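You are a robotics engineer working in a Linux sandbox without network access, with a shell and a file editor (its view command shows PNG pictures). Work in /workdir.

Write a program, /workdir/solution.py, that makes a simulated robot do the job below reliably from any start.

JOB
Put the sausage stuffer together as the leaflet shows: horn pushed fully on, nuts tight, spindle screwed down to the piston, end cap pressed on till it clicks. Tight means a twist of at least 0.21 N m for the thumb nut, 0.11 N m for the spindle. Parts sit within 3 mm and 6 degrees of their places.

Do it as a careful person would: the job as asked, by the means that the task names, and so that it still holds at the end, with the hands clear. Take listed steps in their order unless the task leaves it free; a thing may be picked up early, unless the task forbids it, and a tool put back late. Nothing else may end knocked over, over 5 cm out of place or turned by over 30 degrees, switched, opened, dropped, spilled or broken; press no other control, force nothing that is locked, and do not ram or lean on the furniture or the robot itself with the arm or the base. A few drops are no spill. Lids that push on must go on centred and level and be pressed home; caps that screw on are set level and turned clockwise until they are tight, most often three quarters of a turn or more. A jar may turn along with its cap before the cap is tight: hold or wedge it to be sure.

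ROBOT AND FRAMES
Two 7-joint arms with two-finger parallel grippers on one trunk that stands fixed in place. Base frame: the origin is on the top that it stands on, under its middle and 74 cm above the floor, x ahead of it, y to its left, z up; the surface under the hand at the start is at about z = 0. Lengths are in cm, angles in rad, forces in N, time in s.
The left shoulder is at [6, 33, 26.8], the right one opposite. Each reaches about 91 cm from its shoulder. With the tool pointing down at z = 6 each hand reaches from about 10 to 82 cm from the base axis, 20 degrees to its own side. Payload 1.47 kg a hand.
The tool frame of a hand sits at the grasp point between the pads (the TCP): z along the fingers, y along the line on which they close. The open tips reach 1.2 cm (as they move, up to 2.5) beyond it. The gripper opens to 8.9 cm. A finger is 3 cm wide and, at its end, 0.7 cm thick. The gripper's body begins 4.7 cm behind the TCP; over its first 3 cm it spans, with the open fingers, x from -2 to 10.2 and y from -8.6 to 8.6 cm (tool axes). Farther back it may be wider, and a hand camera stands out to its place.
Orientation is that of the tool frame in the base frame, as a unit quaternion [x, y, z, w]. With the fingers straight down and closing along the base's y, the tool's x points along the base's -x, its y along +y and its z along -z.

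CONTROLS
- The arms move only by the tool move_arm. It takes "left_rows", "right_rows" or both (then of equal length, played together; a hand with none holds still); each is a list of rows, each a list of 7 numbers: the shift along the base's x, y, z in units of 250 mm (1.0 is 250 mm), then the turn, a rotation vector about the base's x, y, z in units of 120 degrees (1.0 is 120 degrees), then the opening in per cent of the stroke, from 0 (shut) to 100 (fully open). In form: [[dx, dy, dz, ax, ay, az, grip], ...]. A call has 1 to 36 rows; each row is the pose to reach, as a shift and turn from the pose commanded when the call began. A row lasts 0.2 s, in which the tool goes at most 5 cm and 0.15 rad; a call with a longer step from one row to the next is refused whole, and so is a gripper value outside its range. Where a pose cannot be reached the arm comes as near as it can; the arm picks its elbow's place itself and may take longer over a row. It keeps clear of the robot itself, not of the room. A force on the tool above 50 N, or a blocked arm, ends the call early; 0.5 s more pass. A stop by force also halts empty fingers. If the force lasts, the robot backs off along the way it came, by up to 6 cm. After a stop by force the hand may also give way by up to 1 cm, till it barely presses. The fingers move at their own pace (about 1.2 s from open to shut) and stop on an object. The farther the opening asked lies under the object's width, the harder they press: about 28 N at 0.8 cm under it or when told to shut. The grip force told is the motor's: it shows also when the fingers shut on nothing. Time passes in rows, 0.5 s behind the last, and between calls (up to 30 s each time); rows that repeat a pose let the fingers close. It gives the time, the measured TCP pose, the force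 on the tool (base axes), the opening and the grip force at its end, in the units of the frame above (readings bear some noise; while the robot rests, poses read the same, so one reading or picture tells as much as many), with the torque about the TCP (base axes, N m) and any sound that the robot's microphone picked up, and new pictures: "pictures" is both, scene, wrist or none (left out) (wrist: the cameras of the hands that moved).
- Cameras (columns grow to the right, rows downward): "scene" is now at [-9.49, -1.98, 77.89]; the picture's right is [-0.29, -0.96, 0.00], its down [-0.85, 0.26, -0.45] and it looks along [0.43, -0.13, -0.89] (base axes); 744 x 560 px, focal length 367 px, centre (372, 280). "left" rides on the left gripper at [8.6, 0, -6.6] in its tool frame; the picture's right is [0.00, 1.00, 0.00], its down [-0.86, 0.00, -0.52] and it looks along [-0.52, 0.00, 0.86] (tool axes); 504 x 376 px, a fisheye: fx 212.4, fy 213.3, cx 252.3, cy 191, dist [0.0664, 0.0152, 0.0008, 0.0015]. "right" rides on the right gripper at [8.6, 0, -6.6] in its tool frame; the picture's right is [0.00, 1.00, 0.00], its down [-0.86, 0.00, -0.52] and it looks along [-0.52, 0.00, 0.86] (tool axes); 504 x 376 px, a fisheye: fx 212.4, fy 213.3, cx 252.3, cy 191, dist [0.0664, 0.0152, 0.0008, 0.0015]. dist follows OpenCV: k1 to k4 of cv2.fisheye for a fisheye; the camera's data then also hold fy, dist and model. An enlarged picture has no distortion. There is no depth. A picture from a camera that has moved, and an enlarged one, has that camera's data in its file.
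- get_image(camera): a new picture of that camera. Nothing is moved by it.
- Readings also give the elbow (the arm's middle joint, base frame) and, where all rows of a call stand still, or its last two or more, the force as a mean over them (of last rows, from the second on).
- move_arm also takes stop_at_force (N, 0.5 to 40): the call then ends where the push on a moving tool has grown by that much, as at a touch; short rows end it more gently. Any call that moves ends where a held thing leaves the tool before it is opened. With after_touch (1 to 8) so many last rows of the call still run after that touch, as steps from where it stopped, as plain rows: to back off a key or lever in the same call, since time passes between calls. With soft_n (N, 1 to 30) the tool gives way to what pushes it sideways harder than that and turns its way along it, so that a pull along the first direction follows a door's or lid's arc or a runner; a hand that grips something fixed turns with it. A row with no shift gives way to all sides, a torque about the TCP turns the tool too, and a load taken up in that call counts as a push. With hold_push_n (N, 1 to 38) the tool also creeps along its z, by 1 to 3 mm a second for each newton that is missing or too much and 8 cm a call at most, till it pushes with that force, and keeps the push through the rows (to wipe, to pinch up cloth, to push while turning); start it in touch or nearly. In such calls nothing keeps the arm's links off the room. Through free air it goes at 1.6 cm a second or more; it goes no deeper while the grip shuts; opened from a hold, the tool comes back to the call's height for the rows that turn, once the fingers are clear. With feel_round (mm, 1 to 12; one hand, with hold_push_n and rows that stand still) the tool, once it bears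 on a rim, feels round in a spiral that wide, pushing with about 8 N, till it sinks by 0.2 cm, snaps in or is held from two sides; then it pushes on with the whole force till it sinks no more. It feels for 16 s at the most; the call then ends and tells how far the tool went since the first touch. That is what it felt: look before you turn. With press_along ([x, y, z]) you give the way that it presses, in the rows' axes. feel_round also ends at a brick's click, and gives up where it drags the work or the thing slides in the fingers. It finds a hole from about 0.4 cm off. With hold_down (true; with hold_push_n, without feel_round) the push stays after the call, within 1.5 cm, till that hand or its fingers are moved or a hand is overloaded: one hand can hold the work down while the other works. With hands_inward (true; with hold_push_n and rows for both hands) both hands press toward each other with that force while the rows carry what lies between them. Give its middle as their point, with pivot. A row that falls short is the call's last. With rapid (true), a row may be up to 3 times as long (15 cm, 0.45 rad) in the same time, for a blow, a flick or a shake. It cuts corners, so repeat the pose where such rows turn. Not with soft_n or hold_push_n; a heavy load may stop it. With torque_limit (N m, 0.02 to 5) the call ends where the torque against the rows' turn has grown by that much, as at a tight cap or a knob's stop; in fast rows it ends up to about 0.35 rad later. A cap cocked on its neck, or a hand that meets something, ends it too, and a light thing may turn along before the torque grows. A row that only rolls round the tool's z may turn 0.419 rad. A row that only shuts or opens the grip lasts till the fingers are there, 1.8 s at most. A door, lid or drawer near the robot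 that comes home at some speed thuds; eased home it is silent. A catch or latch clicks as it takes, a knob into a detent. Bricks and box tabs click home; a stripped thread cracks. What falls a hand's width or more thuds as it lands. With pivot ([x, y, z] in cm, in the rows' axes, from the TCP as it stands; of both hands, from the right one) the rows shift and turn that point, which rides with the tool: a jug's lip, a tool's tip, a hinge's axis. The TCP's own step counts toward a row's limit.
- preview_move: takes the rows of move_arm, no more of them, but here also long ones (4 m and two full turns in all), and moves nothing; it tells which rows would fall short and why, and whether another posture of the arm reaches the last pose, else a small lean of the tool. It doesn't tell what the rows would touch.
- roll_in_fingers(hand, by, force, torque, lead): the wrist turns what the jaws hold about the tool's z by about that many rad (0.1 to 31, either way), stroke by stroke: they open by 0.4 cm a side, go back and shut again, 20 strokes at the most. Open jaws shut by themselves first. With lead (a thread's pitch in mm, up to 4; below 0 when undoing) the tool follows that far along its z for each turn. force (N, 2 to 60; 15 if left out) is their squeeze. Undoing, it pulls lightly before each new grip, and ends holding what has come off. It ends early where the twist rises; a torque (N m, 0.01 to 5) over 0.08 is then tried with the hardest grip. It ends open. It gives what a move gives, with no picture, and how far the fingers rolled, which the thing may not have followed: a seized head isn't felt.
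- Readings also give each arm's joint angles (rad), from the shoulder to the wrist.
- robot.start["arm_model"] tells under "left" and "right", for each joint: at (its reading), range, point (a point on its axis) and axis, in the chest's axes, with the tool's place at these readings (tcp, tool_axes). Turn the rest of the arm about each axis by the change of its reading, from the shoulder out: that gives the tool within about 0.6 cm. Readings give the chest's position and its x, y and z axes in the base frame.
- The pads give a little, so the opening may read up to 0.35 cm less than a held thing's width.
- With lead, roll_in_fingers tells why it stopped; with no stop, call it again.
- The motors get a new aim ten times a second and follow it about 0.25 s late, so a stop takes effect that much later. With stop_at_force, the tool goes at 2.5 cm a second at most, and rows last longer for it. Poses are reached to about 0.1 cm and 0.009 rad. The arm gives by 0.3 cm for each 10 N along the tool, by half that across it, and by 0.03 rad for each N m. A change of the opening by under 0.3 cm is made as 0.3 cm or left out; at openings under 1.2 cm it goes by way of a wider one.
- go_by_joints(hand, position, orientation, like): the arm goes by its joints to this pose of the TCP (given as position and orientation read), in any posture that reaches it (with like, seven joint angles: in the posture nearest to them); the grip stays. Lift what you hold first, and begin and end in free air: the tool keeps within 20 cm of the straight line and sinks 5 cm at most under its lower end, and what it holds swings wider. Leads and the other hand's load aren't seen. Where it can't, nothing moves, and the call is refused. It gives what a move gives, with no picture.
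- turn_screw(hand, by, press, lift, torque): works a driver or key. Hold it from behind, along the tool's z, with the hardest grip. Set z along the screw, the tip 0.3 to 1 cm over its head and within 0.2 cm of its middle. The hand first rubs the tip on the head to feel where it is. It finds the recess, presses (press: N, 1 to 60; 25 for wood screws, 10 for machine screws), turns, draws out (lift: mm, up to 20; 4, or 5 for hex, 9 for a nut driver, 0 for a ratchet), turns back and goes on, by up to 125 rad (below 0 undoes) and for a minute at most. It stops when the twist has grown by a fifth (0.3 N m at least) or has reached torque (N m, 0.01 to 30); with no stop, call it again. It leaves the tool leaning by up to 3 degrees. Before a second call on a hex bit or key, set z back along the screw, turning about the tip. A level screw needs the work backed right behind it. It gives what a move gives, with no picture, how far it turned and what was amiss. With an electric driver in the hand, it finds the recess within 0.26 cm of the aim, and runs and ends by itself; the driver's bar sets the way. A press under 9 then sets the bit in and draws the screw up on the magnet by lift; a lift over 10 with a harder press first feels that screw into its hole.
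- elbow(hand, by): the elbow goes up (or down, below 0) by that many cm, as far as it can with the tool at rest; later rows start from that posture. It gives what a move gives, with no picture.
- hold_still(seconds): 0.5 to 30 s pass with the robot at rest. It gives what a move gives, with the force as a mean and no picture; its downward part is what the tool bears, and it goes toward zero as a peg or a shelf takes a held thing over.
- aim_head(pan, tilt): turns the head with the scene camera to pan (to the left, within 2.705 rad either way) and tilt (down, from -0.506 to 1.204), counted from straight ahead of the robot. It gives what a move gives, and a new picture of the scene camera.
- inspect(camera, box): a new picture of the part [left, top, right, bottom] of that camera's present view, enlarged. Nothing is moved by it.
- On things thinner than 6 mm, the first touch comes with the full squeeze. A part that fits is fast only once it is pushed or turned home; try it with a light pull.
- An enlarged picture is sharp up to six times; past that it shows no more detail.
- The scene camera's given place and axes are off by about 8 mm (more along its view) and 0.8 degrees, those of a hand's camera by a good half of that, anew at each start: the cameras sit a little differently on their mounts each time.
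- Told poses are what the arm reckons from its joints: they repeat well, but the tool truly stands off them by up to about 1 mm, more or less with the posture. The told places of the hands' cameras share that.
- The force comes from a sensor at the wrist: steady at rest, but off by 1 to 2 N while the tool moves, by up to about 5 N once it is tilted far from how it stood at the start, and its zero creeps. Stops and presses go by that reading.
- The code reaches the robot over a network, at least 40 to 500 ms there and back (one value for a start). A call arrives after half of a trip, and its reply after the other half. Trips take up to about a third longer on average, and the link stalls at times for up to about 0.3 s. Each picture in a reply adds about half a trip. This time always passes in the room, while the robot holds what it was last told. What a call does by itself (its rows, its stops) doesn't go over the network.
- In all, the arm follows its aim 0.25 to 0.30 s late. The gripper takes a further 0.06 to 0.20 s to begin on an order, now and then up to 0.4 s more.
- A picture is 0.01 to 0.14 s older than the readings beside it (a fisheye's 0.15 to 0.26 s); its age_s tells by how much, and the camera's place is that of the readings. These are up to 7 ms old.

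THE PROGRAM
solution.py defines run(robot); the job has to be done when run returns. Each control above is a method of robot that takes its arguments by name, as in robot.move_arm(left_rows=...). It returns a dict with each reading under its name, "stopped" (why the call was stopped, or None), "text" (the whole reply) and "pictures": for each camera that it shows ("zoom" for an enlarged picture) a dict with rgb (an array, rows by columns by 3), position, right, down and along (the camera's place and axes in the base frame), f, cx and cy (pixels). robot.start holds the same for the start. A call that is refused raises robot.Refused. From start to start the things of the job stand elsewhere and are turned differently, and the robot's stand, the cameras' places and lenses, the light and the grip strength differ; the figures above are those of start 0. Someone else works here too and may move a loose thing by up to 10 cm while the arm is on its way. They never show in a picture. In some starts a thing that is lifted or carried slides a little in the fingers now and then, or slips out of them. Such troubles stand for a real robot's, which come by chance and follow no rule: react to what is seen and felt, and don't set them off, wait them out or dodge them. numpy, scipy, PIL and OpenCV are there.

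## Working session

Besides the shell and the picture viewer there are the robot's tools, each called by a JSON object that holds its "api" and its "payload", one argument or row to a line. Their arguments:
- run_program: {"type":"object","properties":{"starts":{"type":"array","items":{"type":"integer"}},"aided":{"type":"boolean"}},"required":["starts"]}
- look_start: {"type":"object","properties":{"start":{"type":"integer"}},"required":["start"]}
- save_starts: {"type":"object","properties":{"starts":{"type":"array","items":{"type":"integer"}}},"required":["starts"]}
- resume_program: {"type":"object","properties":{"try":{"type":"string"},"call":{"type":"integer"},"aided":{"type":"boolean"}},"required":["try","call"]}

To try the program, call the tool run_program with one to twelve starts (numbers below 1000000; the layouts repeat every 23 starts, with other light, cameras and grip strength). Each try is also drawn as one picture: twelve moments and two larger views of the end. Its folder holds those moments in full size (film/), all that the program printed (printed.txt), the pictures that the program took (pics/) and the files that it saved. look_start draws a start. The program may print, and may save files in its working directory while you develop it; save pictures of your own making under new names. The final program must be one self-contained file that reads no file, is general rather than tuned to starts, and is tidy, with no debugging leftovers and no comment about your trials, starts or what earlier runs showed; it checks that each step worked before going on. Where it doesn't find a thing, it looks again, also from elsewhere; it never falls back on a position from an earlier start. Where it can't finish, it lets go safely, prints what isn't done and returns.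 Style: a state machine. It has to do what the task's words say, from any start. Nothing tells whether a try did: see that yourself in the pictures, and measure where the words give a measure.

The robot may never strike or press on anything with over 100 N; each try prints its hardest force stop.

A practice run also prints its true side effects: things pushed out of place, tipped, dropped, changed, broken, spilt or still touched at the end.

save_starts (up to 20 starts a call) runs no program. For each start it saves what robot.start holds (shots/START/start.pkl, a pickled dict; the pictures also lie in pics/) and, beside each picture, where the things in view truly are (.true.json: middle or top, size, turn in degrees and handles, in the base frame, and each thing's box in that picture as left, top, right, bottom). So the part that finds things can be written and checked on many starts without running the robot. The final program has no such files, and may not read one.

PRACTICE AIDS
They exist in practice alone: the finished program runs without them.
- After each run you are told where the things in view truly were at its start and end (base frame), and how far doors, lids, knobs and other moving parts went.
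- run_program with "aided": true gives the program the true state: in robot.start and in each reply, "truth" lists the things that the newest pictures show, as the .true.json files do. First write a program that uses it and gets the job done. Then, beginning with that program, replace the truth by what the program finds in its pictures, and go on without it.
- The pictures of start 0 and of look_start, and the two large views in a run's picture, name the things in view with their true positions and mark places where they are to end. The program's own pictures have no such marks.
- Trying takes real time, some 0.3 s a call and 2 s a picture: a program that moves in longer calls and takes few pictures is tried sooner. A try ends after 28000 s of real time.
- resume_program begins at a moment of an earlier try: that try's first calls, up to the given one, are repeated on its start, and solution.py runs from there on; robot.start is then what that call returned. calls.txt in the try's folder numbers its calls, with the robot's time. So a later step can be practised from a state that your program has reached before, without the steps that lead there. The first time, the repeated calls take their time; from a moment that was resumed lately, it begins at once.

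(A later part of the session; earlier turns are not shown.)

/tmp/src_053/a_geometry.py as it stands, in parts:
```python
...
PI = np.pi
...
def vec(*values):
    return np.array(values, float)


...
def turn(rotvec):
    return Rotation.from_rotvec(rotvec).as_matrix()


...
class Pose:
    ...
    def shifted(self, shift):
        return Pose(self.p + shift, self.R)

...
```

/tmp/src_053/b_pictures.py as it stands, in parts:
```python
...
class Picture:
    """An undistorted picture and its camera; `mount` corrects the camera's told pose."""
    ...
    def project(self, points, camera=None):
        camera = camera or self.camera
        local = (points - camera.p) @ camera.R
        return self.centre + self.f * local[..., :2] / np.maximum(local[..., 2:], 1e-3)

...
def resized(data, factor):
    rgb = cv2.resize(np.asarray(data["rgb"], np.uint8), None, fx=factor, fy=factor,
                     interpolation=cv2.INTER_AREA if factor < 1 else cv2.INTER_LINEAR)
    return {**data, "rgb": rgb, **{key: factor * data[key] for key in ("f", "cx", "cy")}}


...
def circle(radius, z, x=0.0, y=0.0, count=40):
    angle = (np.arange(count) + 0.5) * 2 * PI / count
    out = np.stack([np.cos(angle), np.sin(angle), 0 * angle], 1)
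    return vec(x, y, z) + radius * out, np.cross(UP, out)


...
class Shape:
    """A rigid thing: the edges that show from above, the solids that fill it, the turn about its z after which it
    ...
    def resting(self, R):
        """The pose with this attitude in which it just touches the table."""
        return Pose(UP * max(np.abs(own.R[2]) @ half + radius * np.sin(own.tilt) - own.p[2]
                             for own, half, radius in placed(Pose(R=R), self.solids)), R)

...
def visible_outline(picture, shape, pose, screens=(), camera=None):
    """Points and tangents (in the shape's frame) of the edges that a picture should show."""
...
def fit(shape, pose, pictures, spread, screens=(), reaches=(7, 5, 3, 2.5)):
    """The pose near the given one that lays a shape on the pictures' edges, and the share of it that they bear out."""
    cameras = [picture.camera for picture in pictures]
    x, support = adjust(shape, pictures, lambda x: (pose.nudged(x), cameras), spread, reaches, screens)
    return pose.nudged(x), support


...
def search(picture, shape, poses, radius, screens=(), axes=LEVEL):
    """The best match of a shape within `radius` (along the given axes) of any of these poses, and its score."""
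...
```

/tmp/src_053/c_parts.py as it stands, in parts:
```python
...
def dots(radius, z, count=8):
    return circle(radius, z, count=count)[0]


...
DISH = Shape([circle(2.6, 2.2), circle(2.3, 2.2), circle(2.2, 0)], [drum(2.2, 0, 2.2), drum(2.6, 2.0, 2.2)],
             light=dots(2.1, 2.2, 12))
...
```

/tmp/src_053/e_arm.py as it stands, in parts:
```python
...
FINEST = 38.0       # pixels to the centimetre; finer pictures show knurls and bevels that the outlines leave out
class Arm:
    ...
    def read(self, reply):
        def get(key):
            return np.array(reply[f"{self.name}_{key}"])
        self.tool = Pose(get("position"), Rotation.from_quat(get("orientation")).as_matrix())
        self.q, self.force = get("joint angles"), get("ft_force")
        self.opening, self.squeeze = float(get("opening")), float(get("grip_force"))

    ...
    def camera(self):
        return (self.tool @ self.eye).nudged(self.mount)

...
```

View /workdir/pics/s.png

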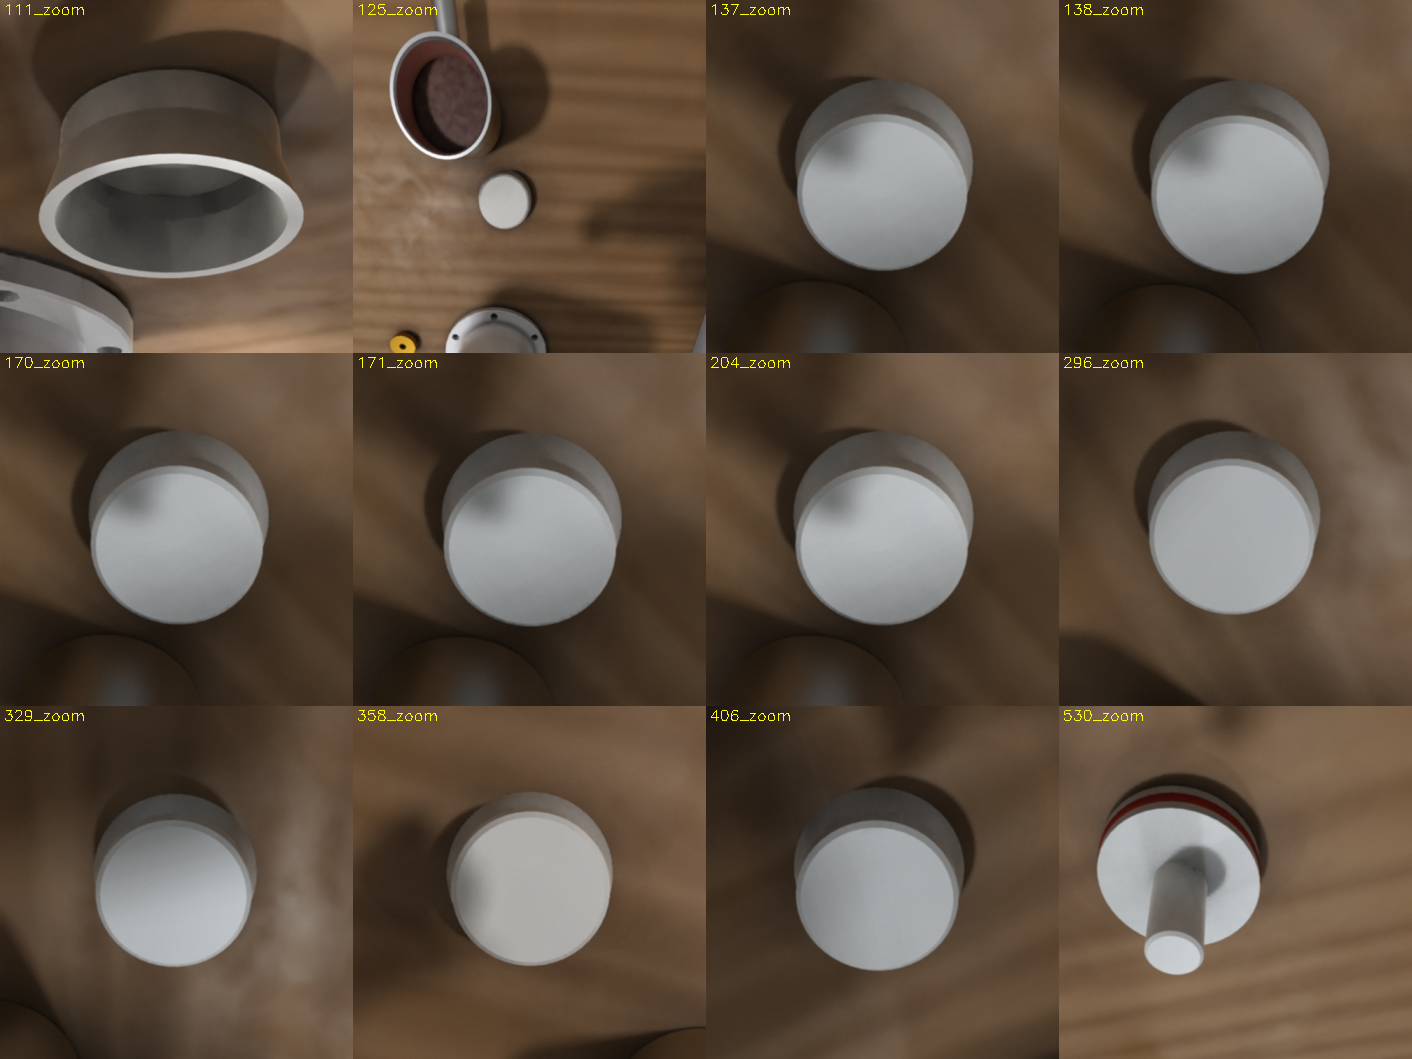

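```bash
cd /workdir; sed -n 1,260p src/b_pictures.py
```

```text
# ------------------------------------------------------------------ pictures

FAINT = 5.0         # a step of colour, per pixel, that half counts as an edge


class Picture:
    """An undistorted picture and its camera; `mount` corrects the camera's told pose."""

    def __init__(self, data, mount=np.zeros(6)):
        self.rgb = np.asarray(data["rgb"], np.uint8)
        axes = np.array([data["right"], data["down"], data["along"]], float).T
        self.told = Pose(data["position"], turn(turn_of(axes)))
        self.camera = self.told.nudged(mount)
        self.f = data["f"]
        self.centre = vec(data["cx"], data["cy"]) - 0.5
        self.size = vec(self.rgb.shape[1], self.rgb.shape[0])
        self.smooth = cv2.GaussianBlur(self.rgb.astype(np.float32), (0, 0), 0.8)
        self.fields = {}

    def project(self, points, camera=None):
        camera = camera or self.camera
        local = (points - camera.p) @ camera.R
        return self.centre + self.f * local[..., :2] / np.maximum(local[..., 2:], 1e-3)

    def inside(self, pixels, margin=2):
        return np.all((pixels >= margin) & (pixels < self.size - 1 - margin), -1)

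    def scale(self, point):
        """Pixels to the centimetre at a point."""
        return self.f / ((point - self.camera.p) @ self.camera.R[:, 2])

    def edge_field(self, blur):
        """For each pixel, the doubled direction of its colour step, with a length from 0 (none) to 1 (clear)."""
        if blur not in self.fields:
            steps = np.zeros(self.rgb.shape[:2] + (2,), np.float32)
            for channel in cv2.split(self.rgb):
                image = cv2.GaussianBlur(channel.astype(np.float32), (0, 0), blur)
                dx, dy = (cv2.Sobel(image, cv2.CV_32F, *order, scale=blur / 8) for order in ((1, 0), (0, 1)))
                steps[..., 0] += dx * dx - dy * dy
                steps[..., 1] += 2 * dx * dy
            steps /= np.hypot(steps[..., :1], steps[..., 1:]) + FAINT ** 2
            self.fields = {blur: steps}
        return self.fields[blur]


def resized(data, factor):
    rgb = cv2.resize(np.asarray(data["rgb"], np.uint8), None, fx=factor, fy=factor,
                     interpolation=cv2.INTER_AREA if factor < 1 else cv2.INTER_LINEAR)
    return {**data, "rgb": rgb, **{key: factor * data[key] for key in ("f", "cx", "cy")}}


def sample(image, pixels):
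    flat = np.asarray(pixels, np.float32).reshape(-1, 2)
    rows = -(-len(flat) // 1024)
    grid = np.resize(flat, (rows, 1024, 2))
    values = cv2.remap(image, grid, None, cv2.INTER_LINEAR, borderMode=cv2.BORDER_REPLICATE)
    return values.reshape((-1,) + image.shape[2:])[:len(flat)].reshape(pixels.shape[:-1] + image.shape[2:])


def lens_pixels(lens, local):
    """Pixels of points (in camera axes) in a camera's own, unenlarged view."""
    out = np.maximum(np.hypot(local[:, 0], local[:, 1]), 1e-9)
    angle = np.arctan2(out, local[:, 2])
    if lens.get("model") == "fisheye":
        radius = angle * (1 + sum(k * angle ** (2 * i + 2) for i, k in enumerate(lens["dist"])))
    else:
        radius = np.tan(np.minimum(angle, 1.5))
    focal = vec(lens["f"], lens.get("fy", lens["f"]))
    return vec(lens["cx"], lens["cy"]) + focal * local[:, :2] * (radius / out)[:, None]


# ------------------------------------------------------- outlines and fitting

OBLIQUE = vec(30, 20, 50)       # an eye from which a shape shows its whole extent


def circle(radius, z, x=0.0, y=0.0, count=40):
    angle = (np.arange(count) + 0.5) * 2 * PI / count
    out = np.stack([np.cos(angle), np.sin(angle), 0 * angle], 1)
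    return vec(x, y, z) + radius * out, np.cross(UP, out)


def line(a, b, count=12):
    a, b = np.array(a, float), np.array(b, float)
    share = (np.arange(count)[:, None] + 1) / (count + 1)
    return a + share * (b - a), np.tile(unit(b - a), (count, 1))


def polygon(corners, z, count=12):
    corners = [(*corner, z) for corner in corners]
    sides = [line(a, b, count) for a, b in zip(corners, corners[1:] + corners[:1])]
    return np.concatenate([p for p, _ in sides]), np.concatenate([t for _, t in sides])


def moved(pose, edge):
    return pose @ edge[0], edge[1] @ pose.R.T


class Flank:
    """The two sides of a cone frustum as they show from an eye; the cone stands on the z axis of `pose`."""

    def __init__(self, r0, z0, r1, z1, pose=Pose(), count=8):
        self.r0, self.z0, self.r1, self.z1, self.pose, self.count = r0, z0, r1, z1, pose, count

    def edge(self, eye):
        eye = self.pose.inverse() @ eye
        radius_at_eye = self.r0 + (self.r1 - self.r0) * (eye[2] - self.z0) / (self.z1 - self.z0)
        spread = np.arccos(np.clip(radius_at_eye / max(np.hypot(*eye[:2]), 1e-6), -1, 1))
        outs = [heading(np.arctan2(eye[1], eye[0]) + side * spread) for side in (-1, 1)]
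        sides = [line(out * self.r0 + self.z0 * UP, out * self.r1 + self.z1 * UP, self.count) for out in outs]
        return moved(self.pose, [np.concatenate(both) for both in zip(*sides)])


class Brow:
    """The far half of a level circle: the outline of a dome."""

    def __init__(self, radius, z):
        self.points, self.tangents = circle(radius, z)

    def edge(self, eye):
        far = np.argsort(self.points[:, :2] @ eye[:2])[:len(self.points) // 2]
        return self.points[far], self.tangents[far]


class Shape:
    """A rigid thing: the edges that show from above, the solids that fill it, the turn about its z after which it
    looks the same, the further edges that tell it from the side, and points of each of its colours."""

    lies = Pose()
    core = None         # a round part of it that is easier to find than the whole

    def __init__(self, edges, solids, period=0.0, sides=(), **marks):
        self.edges, self.solids, self.period, self.sides = edges, solids, period, list(sides)
        self.marks = {colour: np.array(points, float) for colour, points in marks.items()}

    def outline(self, eye):
        edges = self.edges + self.sides * bool(unit(eye)[2] < 0.5)
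        edges = [edge if isinstance(edge, tuple) else edge.edge(eye) for edge in edges]
        return np.concatenate([p for p, _ in edges]), np.concatenate([t for _, t in edges])

    def resting(self, R):
        """The pose with this attitude in which it just touches the table."""
        return Pose(UP * max(np.abs(own.R[2]) @ half + radius * np.sin(own.tilt) - own.p[2]
                             for own, half, radius in placed(Pose(R=R), self.solids)), R)

    def turned_over(self, pose):
        """The pose in which it takes the same place end over end."""
        return pose @ self.resting(turn(vec(0, PI, 0)))

    def bounds(self, margin=0.0):
        """Corners of the box round its edges."""
        points = self.outline(OBLIQUE)[0]
        low, high = points.min(0) - margin, points.max(0) + margin
        return np.array([(x, y, z) for x in (low[0], high[0]) for y in (low[1], high[1]) for z in (low[2], high[2])])


class Group(Shape):
    """Shapes in their poses, as one rigid thing; only edges within `radius` of its origin count."""

    def __init__(self, members, radius=np.inf):
        super().__init__([], [solid for shape, pose in members for solid in placed(pose, shape.solids)], 2 * PI)
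        self.members, self.radius = members, radius
        for shape, pose in members:
            for colour, points in shape.marks.items():
                self.marks[colour] = np.r_[self.marks.get(colour, np.zeros((0, 3))), pose @ points]

    def outline(self, eye):
        edges = [moved(pose, shape.outline(pose.inverse() @ eye)) for shape, pose in self.members]
        points, tangents = (np.concatenate(both) for both in zip(*edges))
        near = np.linalg.norm(points, axis=1) < self.radius
        return points[near], tangents[near]


class Fallen(Group):
    """A shape tipped over by `tilt` toward `side`, with the middle of its marks over the origin. The marks are
    given inside of it, and lifted to its top. `holds` are points of it, with its width across its axis there; those
    with a third entry have that width along the axis."""

    def __init__(self, shape, tilt, holds, side=0.0, **marks):
        lies = shape.resting(turn(tilt * heading(side + PI / 2)))
        self.lies = lies.shifted(-np.mean(lies @ np.concatenate(list(marks.values())), 0) * vec(1, 1, 0))
        self.holds, self.side = holds, side
        super().__init__([(shape, self.lies)])
        self.marks = {}
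        for colour, points in marks.items():
            columns = (self.lies @ points)[:, None] + np.arange(6, 0, -0.05)[:, None] * UP
            tops = np.argmax(Solids(self.solids).distance(columns) < 0.05, 1)
            self.marks[colour] = columns[np.arange(len(columns)), tops]


RAY_STEPS = np.r_[0.12, 0.25, 0.45, np.arange(0.7, 6, 0.35), np.arange(6, 24, 0.6)]


def hidden(points, eye, solids):
    """Which points lie behind a solid, as seen from the eye."""
    to_eye = eye - points
    steps = np.minimum(RAY_STEPS, np.linalg.norm(to_eye, axis=1)[:, None] - 1.0)
    return Solids(solids).distance(points[:, None] + steps[..., None] * unit(to_eye)[:, None]).min(1) < -0.03


def covered(picture, points, solids, margin):
    """Like `hidden`, for many points: those within `margin` of a solid's image that lie lower than its top."""
    pixels, behind = picture.project(points), np.zeros(len(points), bool)
    for pose, half, radius in solids:
        corners = np.array(list(product(*zip(-half, half))))
        hull = pose @ (corners[:, None] + circle(radius, 0, count=12)[0]).reshape(-1, 3)
        if ((hull - picture.camera.p) @ picture.camera.R[:, 2]).min() > 0.5:
            sides = ConvexHull(picture.project(hull)).equations
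            inside = (pixels @ sides[:, :2].T + sides[:, 2]).max(1) < margin * picture.scale(pose.p)
            behind |= inside & (points[:, 2] < hull[:, 2].max())
    return behind


def visible_outline(picture, shape, pose, screens=(), camera=None):
    """Points and tangents (in the shape's frame) of the edges that a picture should show."""
    camera = camera or picture.camera
    points, tangents = shape.outline(pose.inverse() @ camera.p)
    world = pose @ points
    shown = picture.inside(picture.project(world, camera), 4)
    shown &= ~hidden(world, camera.p, placed(pose, shape.solids) + list(screens))
    return points[shown], tangents[shown]


def across(picture, pose, points, tangents, camera=None):
    """Pixels of edge points and the unit directions across the edges there."""
    pixels = picture.project(pose @ points, camera)
    along = unit(picture.project(pose @ (points + 0.01 * tangents), camera) - pixels)
    return pixels, along[:, ::-1] * vec(-1, 1)


def find_edges(picture, pixels, normals, reach):
    """Offsets along the normals to the clearest step of colour within reach, and how clear it is (0 to 1)."""
    offsets = np.arange(-reach - 1.5, reach + 1.6, 0.5)
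    along = normals[:, ::-1] * vec(1, -1)
    grid = (pixels[:, None, None] + offsets[:, None, None] * normals[:, None, None]
            + np.linspace(-3, 3, 5)[:, None] * along[:, None, None])
    profile = sample(picture.smooth, grid).mean(2)
    slope = np.linalg.norm(profile[:, 4:] - profile[:, :-4], axis=-1) / 2
    offsets = offsets[3:-3]
    before, here, after = slope[:, :-2], slope[:, 1:-1], slope[:, 2:]
    peaks = np.where((here >= before) & (here > after), np.sqrt(here) * np.exp(-0.5 * (offsets / reach) ** 2), 0)
    rows, best = np.arange(len(pixels)), peaks.argmax(1)
    before, here, after = before[rows, best], here[rows, best], after[rows, best]
    shift = 0.25 * (before - after) / np.minimum(before - 2 * here + after, -1e-6)
    clarity = here ** 2 / (here ** 2 + FAINT ** 2) * (peaks[rows, best] > 0)
    return offsets[best] + np.clip(shift, -0.5, 0.5), clarity


def adjust(shape, pictures, unpack, spread, reaches, screens):
    """Robust least squares of an outline on the pictures' edges. `unpack` turns the unknowns, which are
    expected within `spread` of zero, into the shape's pose and the cameras. Gives them and the support."""
    spread = np.array(spread, float)
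    free = np.flatnonzero(spread)
    x, support = np.zeros(len(spread)), 0.0
    for reach in reaches:
        pose, cameras = unpack(x)
        marks, clarity = [], []
        for picture, camera in zip(pictures, cameras):
```

```bash
cd /workdir; sed -n 260,420p src/b_pictures.py; sed -n 36,112p src/c_parts.py; sed -n 140,240p src/c_parts.py
```

```text
        for picture, camera in zip(pictures, cameras):
            points, tangents = visible_outline(picture, shape, pose, screens, camera)
            if len(points) < 6:
                return x, 0.0
            pixels, normals = across(picture, pose, points, tangents, camera)
            offsets, clear = find_edges(picture, pixels, normals, reach)
            marks.append((points, pixels + offsets[:, None] * normals, normals))
            clarity.append(clear)
        clarity = np.concatenate(clarity)

        def misses(values):
            at, eyes = unpack(values)
            return np.concatenate([np.sum((picture.project(at @ points, eye) - edges) * normals, 1)
                                   for picture, eye, (points, edges, normals) in zip(pictures, eyes, marks)])

        miss = misses(x)
        J = np.stack([(misses(x + 1e-4 * np.eye(len(x))[i]) - miss) / 1e-4 for i in free], 1)
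        step = np.zeros(len(free))
        for width in (0.8, 0.6, 0.45, 0.35, 0.3, 0.3):
            weight = clarity / (1 + ((miss + J @ step) / (width * reach)) ** 2) ** 2
            step = -np.linalg.solve(J.T @ (weight[:, None] * J) + np.diag(spread[free] ** -2),
                                    J.T @ (weight * miss) + x[free] / spread[free] ** 2)
        x[free] += step
        support = np.mean(clarity * (np.abs(miss + J @ step) < 1.2))
    return x, support


WIDE = 10, 7, 5, 4, 3, 2.5      # pixels within which edges are sought, round after round, from a rough guess


def fit(shape, pose, pictures, spread, screens=(), reaches=(7, 5, 3, 2.5)):
    """The pose near the given one that lays a shape on the pictures' edges, and the share of it that they bear out."""
    cameras = [picture.camera for picture in pictures]
    x, support = adjust(shape, pictures, lambda x: (pose.nudged(x), cameras), spread, reaches, screens)
    return pose.nudged(x), support


LEVEL = np.eye(3)[:2]


def search(picture, shape, poses, radius, screens=(), axes=LEVEL):
    """The best match of a shape within `radius` (along the given axes) of any of these poses, and its score."""
    scale = picture.scale(poses[0].p)
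    step = max(2.5 / scale, radius / 28)
    steps = picture.edge_field(round(0.9 * step * scale) / 2)
    ticks = np.arange(-int(radius / step), int(radius / step) + 1) * step
    shifts = np.array(list(product(ticks, repeat=len(axes)))) @ axes
    shifts = shifts[np.linalg.norm(shifts, axis=1) <= radius + 1e-6]
    likely = 1 - 0.2 * np.sum(shifts ** 2, 1) / radius ** 2
    best = poses[0], 0.0
    for pose in poses:
        points, tangents = visible_outline(picture, shape, pose, screens)
        if len(points) < 6:
            continue
        normals = across(picture, pose, points, tangents)[1]
        wanted = np.stack([normals[:, 0] ** 2 - normals[:, 1] ** 2, 2 * normals[:, 0] * normals[:, 1]], 1)
        pixels = picture.project((pose @ points) + shifts[:, None])
        scores = likely * np.mean(np.sum(sample(steps, pixels) * wanted, 2) * picture.inside(pixels), 1)
        if scores.max() > best[1]:
            best = pose.shifted(shifts[scores.argmax()]), scores.max()
    return best


# ------------------------------------------------------------------- colours

WOOD = vec(0.28, -0.37)
COLOURS = {"wood": (0, 0), "light": (-0.27, 0.34), "red": (0.97, 0.27), "brass": (0.05, -0.95), "meat": (0.16, 0.22)}


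def tint(rgb):
    """Colour without brightness: the logarithms of red and of blue against green."""
    logs = np.log(rgb + 4)
    return np.stack([logs[..., 0] - logs[..., 1], logs[..., 2] - logs[..., 1]], -1)


def colour_maps(picture, table):
    """For each colour, where the picture shows it. The wood at these points of the table sets the white balance."""
    pixels = picture.project(table)
    wood = sample(picture.smooth, pixels)
    wood = wood[picture.inside(pixels) & (np.linalg.norm(tint(wood) - WOOD, axis=1) < 0.3)]
    wood = wood if len(wood) else 90 * np.exp([[WOOD[0], 0, WOOD[1]]])
    centres = (np.median(tint(wood), 0) + list(COLOURS.values())).astype(np.float32)
    nearest = np.concatenate([np.argmin(np.sum((tint(strip)[:, :, None] - centres) ** 2, 3), 2).astype(np.uint8)
                              for strip in np.array_split(picture.smooth, 20)])
    maps = {colour: nearest == index for index, colour in enumerate(COLOURS)}
    dark = picture.smooth[..., 1] < 0.74 * np.median(wood[:, 1])
    maps["meat"] |= maps["light"]       # glare and shade make it grey
    maps["black"], maps["light"] = maps["light"] & dark, maps["light"] & ~dark
    blur = 0.15 * picture.scale(table.mean(0))
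    return {colour: cv2.GaussianBlur(shown * np.uint8(255), (0, 0), blur) for colour, shown in maps.items()}


def coloured(picture, maps, colour, points):
    """How much of a colour shows at each of these points, from 0 to 1."""
    pixels = picture.project(points)
    return sample(maps[colour], pixels) * picture.inside(pixels) / 255


def open_marks(shape, pose):
    """The marks of a shape that show from above, in their places."""
    marks = {colour: pose @ points for colour, points in shape.marks.items()}
    marks = {colour: points[~hidden(points, pose.p + 200 * UP, placed(pose, shape.solids))]
             for colour, points in marks.items()}
    return {colour: points for colour, points in marks.items() if len(points) > 2}


def colour_match(picture, maps, shape, pose, screens):
    """The share of a shape's marks that have their colour, for the colour that does worst."""
    shares = []
    for colour, points in open_marks(shape, pose).items():
        shown = picture.inside(picture.project(points))
        shown &= ~hidden(points, picture.camera.p, placed(pose, shape.solids) + screens)
        shares.append(np.sum(shown * coloured(picture, maps, colour, points)) / max(shown.sum(), 0.6 * len(points)))
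    return min(shares)


def proposals(picture, maps, shape, yaws, spots):
    """How well the colours on and round a shape fit, for each of these turns on each of these spots."""
    def share(colour, points, where):
        return coloured(picture, maps, colour, points + where[:, None]).mean(1) if len(where) else np.zeros(0)

    rim = shape.bounds(1.5)[[0, 2, 4, 6]] * vec(1, 1, 0)
    rim = np.r_[rim, (rim + rim[[1, 3, 0, 2]]) / 2]
    scores = np.zeros((len(yaws), len(spots)))
    for row, yaw in zip(scores, yaws):
        marks = open_marks(shape, Pose.flat(0, 0, 0, yaw))
        alive, score = np.arange(len(spots)), np.ones(len(spots))
        for colour, points in marks.items():
            for some, least in ((points[::3], 0.1), (points, 0.4)):
                match = share(colour, some, spots[alive])
                alive, score, match = alive[match > least], score[match > least], match[match > least]
            score = np.minimum(score, match)
        around = 0 if "wood" in marks else share(next(iter(marks)), Pose.flat(0, 0, 0, yaw) @ rim, spots[alive])
        row[alive] = score * (1 - 0.8 * around)
    return scores


def sightings(picture, maps, shape, spots, screens):
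    """Poses in which a shape may lie on these spots: proposed by its colours, then laid on the picture's edges.
    Each comes with the share of its outline that is borne out."""
    if shape.core:
        cores = sightings(picture, maps, shape.core, spots, screens)
        spots = np.array([pose.p for pose, support in cores if support > 0.35]).reshape(-1, 3)
    size, period = np.abs(shape.bounds()[:, :2]).max(), shape.period
    yaws = np.arange(0, max(period, 0.1), PI / 12)
    scores = proposals(picture, maps, shape, yaws, spots)
    turns = np.linspace(-0.2, 0.2, 3 + 2 * int(size / 2)) if period else (0,)
    large = size > 9        # enough to show how far the camera is off its told height and tilt
    rocking = 0.012 * large + 0.05 * (shape.lies.tilt > 0)
    spread = 0.5 + large, 0.5 + large, 1.2 * large, rocking, rocking, 0.1 * bool(period)
    found, least = [], max(0.3, 0.55 * scores.max(initial=0))
    while scores.max(initial=0) > least and len(found) < 10:
        row, index = np.unravel_index(scores.argmax(), scores.shape)
        poses = [Pose.flat(*spots[index], yaws[row] + more) for more in turns]
        pose = search(picture, shape, poses, 0.7 + 0.15 * size, screens)[0]
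        pose, support = fit(shape, pose, [picture], spread, screens, WIDE if large else WIDE[3:])
        found.append((Pose.flat(*pose.p[:2], spots[index, 2], pose.yaw), support))
        scores[np.ix_(np.abs(wrap(yaws - yaws[row], period or 1)) < 0.4,
                      np.linalg.norm(spots - spots[index], axis=1) < 1.2 + 0.25 * size)] = 0
    return found
    + [solid for post in POSTS for solid in placed(post, [drum(0.8, 0, SHOULDER), drum(0.4, 0, 15.4),
                                                          drum(0.29, 0, STUD_TOP)])],
    2 * PI, red=list(product((-7.2, -4, 4, 7.2), (-8.7, -3, 1.5, 8.7), [PLATE_TOP])))
DISH = Shape([circle(2.6, 2.2), circle(2.3, 2.2), circle(2.2, 0)], [drum(2.2, 0, 2.2), drum(2.6, 2.0, 2.2)],
             light=dots(2.1, 2.2, 12))
BARREL = Shape([circle(3.0, 10, count=28), circle(2.82, 10, count=20), circle(2.7, 9.85, count=20),
                Flank(3.0, 1, 3.0, 9, count=5), Flank(0.8, 3.3, 0.8, 6.1, lying(SPOUT_Z), 32)]
               + [moved(lying(SPOUT_Z), circle(radius, out, count=20))
                  for radius, out in ((0.54, SPOUT_END), (0.65, SPOUT_END), (0.8, 6.2))],
               [drum(3.0, 0, 9.8)] + placed(lying(SPOUT_Z), [drum(0.8, 0, 6.2), drum(0.62, 0, SPOUT_END)]),
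               2 * PI, [circle(3.0, 0), Flank(3.0, 0, 3.0, 10, count=20)],
               meat=dots(1.1, 9.85), light=line((0, -3.8, 5), (0, -6.4, 5), 5)[0])
BARREL.core = Shape([circle(3.0, 10, count=28), circle(2.7, 9.85, count=20)], [drum(3.0, 0, 9.8)], meat=dots(1.9, 9.85))
HORN = Shape([Flank(1.3, -4.1, 1.3, -1.6, lying(0)), Flank(1.3, -1.6, 0.775, 0.1, lying(0), 6),
              Flank(0.775, 0.1, 0.775, 4.1, lying(0), 12), moved(lying(0), circle(1.3, -4.1, count=24)),
              moved(lying(0), circle(0.775, 4.1, count=20))],
             placed(lying(0), [drum(1.29, -4.1, -1.6), drum(1.0, -1.6, -0.7), drum(0.765, -4.1, 4.1)]),
             2 * PI, light=[*product((-0.65, 0.65), (2, 3.6), [1.15]), *product([0], (-0.5, -2, -3.6), [0.8])])
PISTON = Shape([circle(2.64, 1.2), circle(0.8, 4.2, count=16), circle(0.9, 4.1, count=24), Flank(0.9, 1.6, 0.9, 4.0)],
               [drum(2.64, 0, 1.2), drum(0.9, 0, 4.1), drum(0.8, 0, 4.2)], sides=[circle(2.64, 0)],
               light=dots(2.1, 1.2, 12))
CROSSBAR = Shape([line((-7.5, y, 1.2), (7.5, y, 1.2), 24) for y in (-1.59, 1.59)]
                 + [line((x, -1.59, 1.2), (x, 1.59, 1.2), 10) for x in (-7.5, 7.5)]
                 + [circle(0.62, 1.1, count=16)] + [circle(0.43, 1.1, x, count=16) for x in (-POST_X, POST_X)],
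                 [box((-7.5, 7.5), (-1.6, 1.6), (0, 1.1))], PI, red=list(product((-7, -3, 3, 7), (-1.1, 1.1), [1.2])))
NUT = Shape([circle(1.48, 1.4, count=61), circle(0.427, 1.4, count=24)], [drum(1.48, 0.5, 1.4), drum(0.8, 0, 0.5)],
            sides=[circle(1.48, 0.5, count=61), Flank(1.48, 0.5, 1.48, 1.4, count=5), circle(0.8, 0, count=30),
                   Flank(0.8, 0, 0.8, 0.5, count=3), circle(0.48, 0, count=24)], brass=dots(1.05, 1.4))
SPINDLE = Shape([circle(1.38, 8.8, count=61), Flank(0.4, 10.7, 0.4, 11.4, count=5), circle(0.3, 11.6, count=16),
                 Flank(0.6, 8.9, 0.6, 9.5, count=4), Flank(0.58, 0.2, 0.58, 7.4, count=14), circle(0.58, 0.12)],
                [drum(1.38, 7.6, 8.8), drum(0.58, 0.1, 9.6), drum(0.48, 0.1, 10.6), drum(0.39, 0.1, 11.5)],
                sides=[circle(1.38, 7.6), Flank(0.58, 0.2, 0.58, 7.4, count=25)], light=dots(1.0, 8.8))
HEX = Shape([line((*corner, 9.6), (*corner, 10.5), 10) for corner in hexagon(0.57)] + [polygon(hexagon(0.57), 9.6, 5)],
            [drum(0.47, 9.0, 10.6), drum(0.39, 9.0, 11.5)])
RING = Shape([circle(1.3, 0.8), circle(0.643, 0.8, count=24)], [drum(1.3, 0, 0.8)],
             sides=[circle(1.3, 0), Flank(1.3, 0, 1.3, 0.8, count=5)], brass=dots(0.97, 0.8))
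KNOB = Pose((6.4, 0, 0))
CRANK = Shape([circle(1.3, 1.0), polygon(hexagon(0.61), 1.0, 4), Flank(0.93, 0.8, 1.14, 3.8, KNOB),
               moved(KNOB, circle(0.8, 4.4, count=16)), moved(KNOB, circle(1.15, 4.0, count=24))]
              + [line((1.3, y, 0.65), (5.3, y, 0.65)) for y in (-0.69, 0.69)],
              [drum(1.3, 0, 1.0), box((0, 7.3), (-0.69, 0.69), (0.1, 0.65))]
              + placed(KNOB, [drum(0.93, 0.7, 4.1), drum(1.08, 3, 4.0)]),
              2 * PI, [circle(1.3, 0), Flank(1.3, 0, 1.3, 1.0, count=4), Flank(0.93, 0.8, 1.14, 3.8, KNOB, 15)]
              + [line((1.3, y, z), (7.3, y, z), 20) for y in (-0.69, 0.69) for z in (0.1, 0.7)],
              black=KNOB @ dots(0.6, 4.2), light=np.r_[dots(0.95, 1.0, 6), line((1, 0, 0.65), (5.5, 0, 0.65), 3)[0]])
CAP_TOP = 1.8
CAP = Shape([Flank(1.1, 0.1, 1.1, 1.3, count=5), Brow(1.1, 1.4), circle(1.1, 0.0)],
            [drum(1.1, 0, 1.5), drum(0.4, 0, 1.7)], black=dots(0.7, 1.5))

ON_REST = {"horn": Pose((-3.0, 0.1, 2.67)), "spindle": Pose((3.5, 0, 0.8))}
REST = Shape([polygon(rectangle(6, 5), 0.8, 12), moved(Pose((3.5, 0, 0)), polygon(rectangle(1.8, 1.8), 3.2, 6))],
             [box((-6, 6), (-5, 5), (0, 0.8)), box((1.7, 5.3), (-1.8, 1.8), (0, 3.2))]
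             + [box(x, y, (0, 2.5)) for x, y in (((-5.15, -4.4), (2.45, 3.25)), ((-1.6, -0.85), (2.45, 3.25)),
                                                 ((-5.15, -3.85), (-3.45, -2.65)), ((-2.15, -0.85), (-3.45, -2.65)))],
             wood=list(product((-5.7, -0.3, 0.7, 5.7), (-4.5, -1, 4.5), [0.8])))
LEAFLET_FACE = Pose((0, -1.98, 13.25), turn(vec(PI / 3, 0, 0)))
LEAFLET = Shape([moved(LEAFLET_FACE, polygon(rectangle(21, 15.3), 0, 30))],
                placed(LEAFLET_FACE, [box((-21, 21), (-15.3, 15.3), (-7, 0))]) + [box((-21, 21), (3, 9.7), (0, 15))],
                2 * PI, light=LEAFLET_FACE @ np.r_[line((-23, -14.3, 0), (23, -14.3, 0), 6)[0],
                                                   list(product((-20, 20), (-14, -11, -8), [0]))],
                wood=np.r_[line((-23, -11.3, 0), (23, -11.3, 0), 6)[0],
                           list(product((-22.5, 22.5), (-9.5, -8, -6), [0]))])
TABLE_HALF = 39.0, 60.0
TABLE = Shape([polygon(rectangle(*TABLE_HALF), 0, 60)], [])

SHAPES = {"base": BASE, "dish": DISH, "barrel": BARREL, "horn": HORN, "piston": PISTON, "crossbar": CROSSBAR,
          "first nut": NUT, "second nut": NUT, "spindle": SPINDLE, "ring": RING, "crank": CRANK, "cap": CAP,
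          "rest": REST, "leaflet": LEAFLET}


def ridge(spread, *heights):
    """Marks for a round part that lies on its side."""
    return list(product([0], (-spread, 0, spread), heights))


NUT_FALLS = [Fallen(NUT, PI / 2, [(0.95 * UP, 3.0), (0.7 * UP, 1.4, "along")], brass=ridge(0.8, 0.7, 1.2)),
             Fallen(NUT, PI, [(0.95 * UP, 3.0)], brass=dots(1.1, 0.9))]


def finger_reach(opening):
    """How far the finger tips stand beyond the TCP; they swing on 5.5 cm links."""
    return np.sqrt(5.5 ** 2 - (opening / 2 - 0.89) ** 2) - 3.0


def spins(count):
    return [Pose.flat(0, 0, 0, 2 * PI * k / count) for k in range(count)]


LEANS = (0, -0.2, 0.2, -0.35, 0.35, -0.5, 0.5, -0.65, 0.65, -0.8, 0.8)
ALL_ROUND = np.arange(24) * PI / 12


@dataclass(eq=False)
class Grip:
    """A place where a part can be held: the point between the finger tips, and the part's width there."""
    tips: tuple
    width: float
    yaws: tuple = (0, PI / 12)    # directions of the hand, besides the turns that leave the part the same
    corner: float = 0.8           # a leaning hand takes the part this far toward the pads' lower corner
    slack: float = 1.4            # how much wider the fingers open to let it go
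    shut: float = 0.0
    leans: tuple = LEANS
    penalty: float = 0.0

    @property
    def gape(self):
        """The opening with which the hand goes over the part."""
        return min(self.width + 1.4, STROKE)

    @property
    def loose(self):
        return min(self.width + self.slack, STROKE)

    def grasps(self, leans):
        """Tool poses in the part's frame."""
        return [tool_down(self.tips + (1.5 - self.corner) * abs(np.sin(lean)) * UP, yaw, lean)
                @ Pose((-self.corner * np.sign(lean), 0, -finger_reach(self.width)))
                for lean, yaw in product(leans, self.yaws)]


@dataclass(eq=False)
class Rescue(Grip):
    """A grip on a part that lies in the pose `lies`. The pads are centred on the point, as far as the table lets
    them."""
    lies: Pose = Pose()

    def grasps(self, leans):
        point, tools = self.lies @ self.tips, []
        for lean, yaw in product(leans, self.yaws):
            slope = abs(np.sin(lean))
            aside = np.clip(1.5 - (point[2] - 0.6) / max(slope, 0.01), 0, 0.9)
            bottom = point[2] - 0.5 * np.cos(lean) - (1.5 - aside) * slope
            tool = tool_down(point + max(0.15 - bottom, 0) * UP, yaw, lean)
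            tools.append(self.lies.inverse() @ tool @ Pose((-aside * np.sign(lean), 0, 0.5 - finger_reach(self.width))))
        return tools


def rescues(fallen):
    return [Rescue(point, width, fallen.side + PI / 2 * len(along) + vec(0, PI), lies=fallen.lies,
                   leans=LEANS[:3] if along else LEANS + (-0.95, 0.95), penalty=4 * len(along))
            for point, width, *along in fallen.holds]


RESCUES = {name: [grip for fallen in falls for grip in rescues(fallen)] for name, falls in FALLS.items()}


@dataclass(eq=False)
class Step:
    """How one part goes on. Distances "short" of the seat are counted along `back`, in the part's frame."""
    name: str
    partners: tuple           # what it goes on; the seat is given in the frame of the first
    seat: tuple
    entry: float              # this far short it first meets its partner
    standoff: float           # from this far short the hand looks at both
    grip: Grip                # how it is held to be put on
    spare: tuple = ()         # other grips by which it can be picked up
    alike: list = field(default_factory=lambda: spins(12))    # turns that leave it the same
    leans: tuple = (0,)       # leans of the hand with which it can be put on
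    back: tuple = (0, 0, 1)
    aside: float = 0.0        # how far along y it is held aside for the look at its partner
    play: float = 0.0         # how far it can shift sideways in its seat
    wobble: float = 0.005     # how far it can roll between the pads
    push: float = 10.0        # the force with which it goes on
    click: float = 0.0        # the force on its top that then makes it click
    pitch: float = 0.0        # of its thread, which takes it down the last `travel` cm
    travel: float = 0.0
    torque: float = 0.0
    lies: tuple = (0, 0, 0)   # the turn with which it lies on the table
    relay: float = 9.0        # the cost of laying it down to take it anew
    hangs: Pose = Pose()      # how it hangs in its seat until the next part clamps it
    braced: bool = False      # whether it is a push fit, for which the other hand has to hold the barrel

    @property
    def shape(self):
        return SHAPES[self.name]


NUT_STEP = dict(partners=("base", "crossbar"), entry=1.6, standoff=5.6, grip=Grip((0, 0, 0.3), 3.0),
```

```bash
cd /workdir; cat > dev/t29.py <<'E'
import json,sys,glob
for f in sorted(glob.glob('/workdir/src/*.py')): exec(compile(open(f).read(),f,'exec'))
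np.set_printoptions(suppress=True,precision=2)
def load(d,n):
    j=json.load(open(f'/workdir/runs/{d}/pics/{n:03d}_zoom.json')); j['rgb']=cv2.imread(f'/workdir/runs/{d}/pics/{n:03d}_zoom.png')[:,:,::-1]; return j
ims=[]
for n in (137,170,296,329,358,406):
    z=load('053_start204',n); p=Picture(z)
    c=p.camera.R@np.r_[(p.size/2-p.centre)/p.f,1]; at=p.camera.p+c*(1.1-p.camera.p[2])/c[2]
    dist=np.linalg.norm(at-p.camera.p); p=Picture(resized(z,min(1,FINEST*dist/z['f'])))
    out=[]
    for R in (turn(vec(0,PI,0)),np.eye(3)):
        pose=DISH.resting(R).shifted(at*vec(1,1,0))
        pose=search(p,DISH,[pose],1.5)[0]; pose,sup=fit(DISH,pose,[p],(.5,.5,.05,.05,.05,0))
        P=visible_outline(p,DISH,pose)[0]; out.append((round(sup,2),len(P)))
        im=cv2.resize(p.rgb[:,:,::-1],(504,504)); k=504/p.size[0]
        for u in p.project(pose@P): cv2.circle(im,tuple(int(v) for v in np.round(((u+.5)*k-.5)*16)),24,(0,255,0),-1,cv2.LINE_AA,4)
        if R[2,2]<0: ims.append(im)
    print(n,at,p.size,out)
cv2.imwrite('/workdir/pics/s.png',np.vstack([np.hstack(ims[:3]),np.hstack(ims[3:])]))
E
OMP_NUM_THREADS=1 python dev/t29.py
```

```text
137 [ 24.32 -34.58   1.1 ] [396. 396.] [(np.float32(0.31), 66), (np.float32(0.3), 100)]
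170 [ 24.32 -34.57   1.1 ] [391. 391.] [(np.float32(0.4), 65), (np.float32(0.29), 100)]
296 [ 24.42 -38.41   1.1 ] [402. 402.] [(np.float32(0.49), 66), (np.float32(0.31), 99)]
329 [ 24.14 -38.23   1.1 ] [425. 425.] [(np.float32(0.44), 65), (np.float32(0.34), 99)]
358 [ 23.39 -38.37   1.1 ] [394. 394.] [(np.float32(0.69), 70), (np.float32(0.35), 80)]
406 [ 20.74 -33.86   1.1 ] [415. 415.] [(np.float32(0.34), 66), (np.float32(0.29), 99)]
```

View /workdir/pics/s.png

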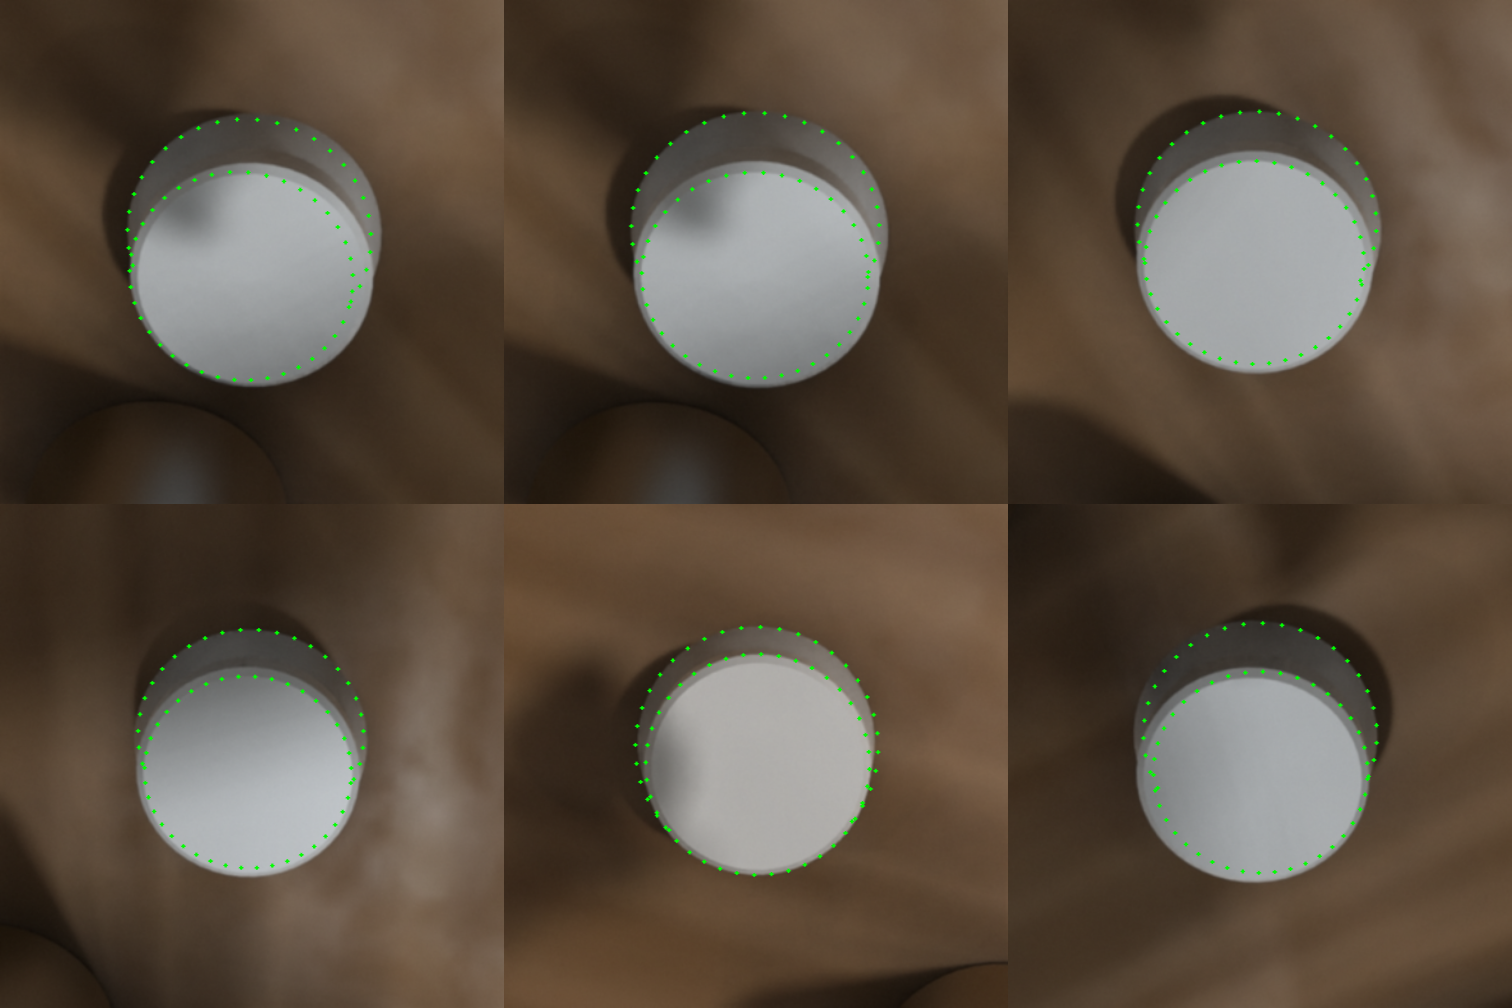

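```bash
cd /workdir; cat > dev/t30.py <<'E'
import json,sys,glob,pickle
for f in sorted(glob.glob('/workdir/src/*.py')): exec(compile(open(f).read(),f,'exec'))
np.set_printoptions(suppress=True,precision=2,linewidth=160)
def load(d,n):
    j=json.load(open(f'/workdir/runs/{d}/pics/{n:03d}_zoom.json')); j['rgb']=cv2.imread(f'/workdir/runs/{d}/pics/{n:03d}_zoom.png')[:,:,::-1]; return j
def dish(*sides): return Shape(DISH.edges,DISH.solids,sides=sides,light=dots(2.1,2.2,12))
pics=[]
for n in (137,138,170,171,204,236,296,329,358,362,406,421):
    z=load('053_start204',n); p=Picture(z)
    c=p.camera.R@np.r_[(p.size/2-p.centre)/p.f,1]; at=p.camera.p+c*(1.1-p.camera.p[2])/c[2]
    dist=np.linalg.norm(at-p.camera.p); pics.append((Picture(resized(z,min(1,FINEST*dist/z['f']))),at))
for sides in [(),(circle(2.3,.15),),(circle(2.35,.1),),(circle(2.35,.15),),(circle(2.35,.2),),(circle(2.4,.15),),(circle(2.4,.2),),(circle(2.37,.17,count=80),)]:
    D=dish(*sides); out=[]
    for p,at in pics:
        pose=D.resting(turn(vec(0,PI,0))).shifted(at*vec(1,1,0))
        pose=search(p,D,[pose],1.5)[0]; pose,sup=fit(D,pose,[p],(.5,.5,.05,.05,.05,0)); out.append(sup)
    print([(np.linalg.norm(s[0][0][:2]).round(2),s[0][0][2],len(s[0])) for s in sides],np.array(out))
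E
OMP_NUM_THREADS=1 python dev/t30.py; grep -h -B1 -A12 "dish take" runs/03[69]_*/log.txt runs/040_*/log.txt 2>/dev/null | grep -E "open 4\.[3-9]|open 5" | cut -c1-200 | awk '{print $(NF-1)}' | sort | uniq -c; grep -l "'dish': ([^)]*, \(8[0-9]\|7[0-9]\|1[0-9][0-9]\))" runs/*/log.txt
```

```text
[] [0.31 0.36 0.4  0.4  0.38 0.34 0.49 0.44 0.69 0.5  0.34 0.42]
[(np.float64(2.3), np.float64(0.15), 40)] [0.34 0.34 0.39 0.35 0.42 0.45 0.36 0.38 0.44 0.49 0.43 0.34]
[(np.float64(2.35), np.float64(0.1), 40)] [0.36 0.36 0.44 0.36 0.36 0.45 0.51 0.47 0.45 0.34 0.4  0.46]
[(np.float64(2.35), np.float64(0.15), 40)] [0.4  0.38 0.42 0.4  0.41 0.43 0.57 0.5  0.46 0.35 0.42 0.44]
[(np.float64(2.35), np.float64(0.2), 40)] [0.39 0.39 0.41 0.39 0.4  0.34 0.54 0.51 0.46 0.41 0.39 0.43]
[(np.float64(2.4), np.float64(0.15), 40)] [0.38 0.36 0.36 0.39 0.4  0.43 0.52 0.45 0.45 0.33 0.48 0.45]
[(np.float64(2.4), np.float64(0.2), 40)] [0.38 0.36 0.37 0.37 0.37 0.41 0.49 0.46 0.46 0.33 0.42 0.39]
[(np.float64(2.37), np.float64(0.17), 80)] [0.59 0.56 0.62 0.61 0.57 0.61 0.7  0.69 0.35 0.34 0.56 0.66]
      2 4.49
      5 5.08
     19 5.12
     14 5.13
     23 5.15
      8 5.16
      3 5.17
      1 heard:
```

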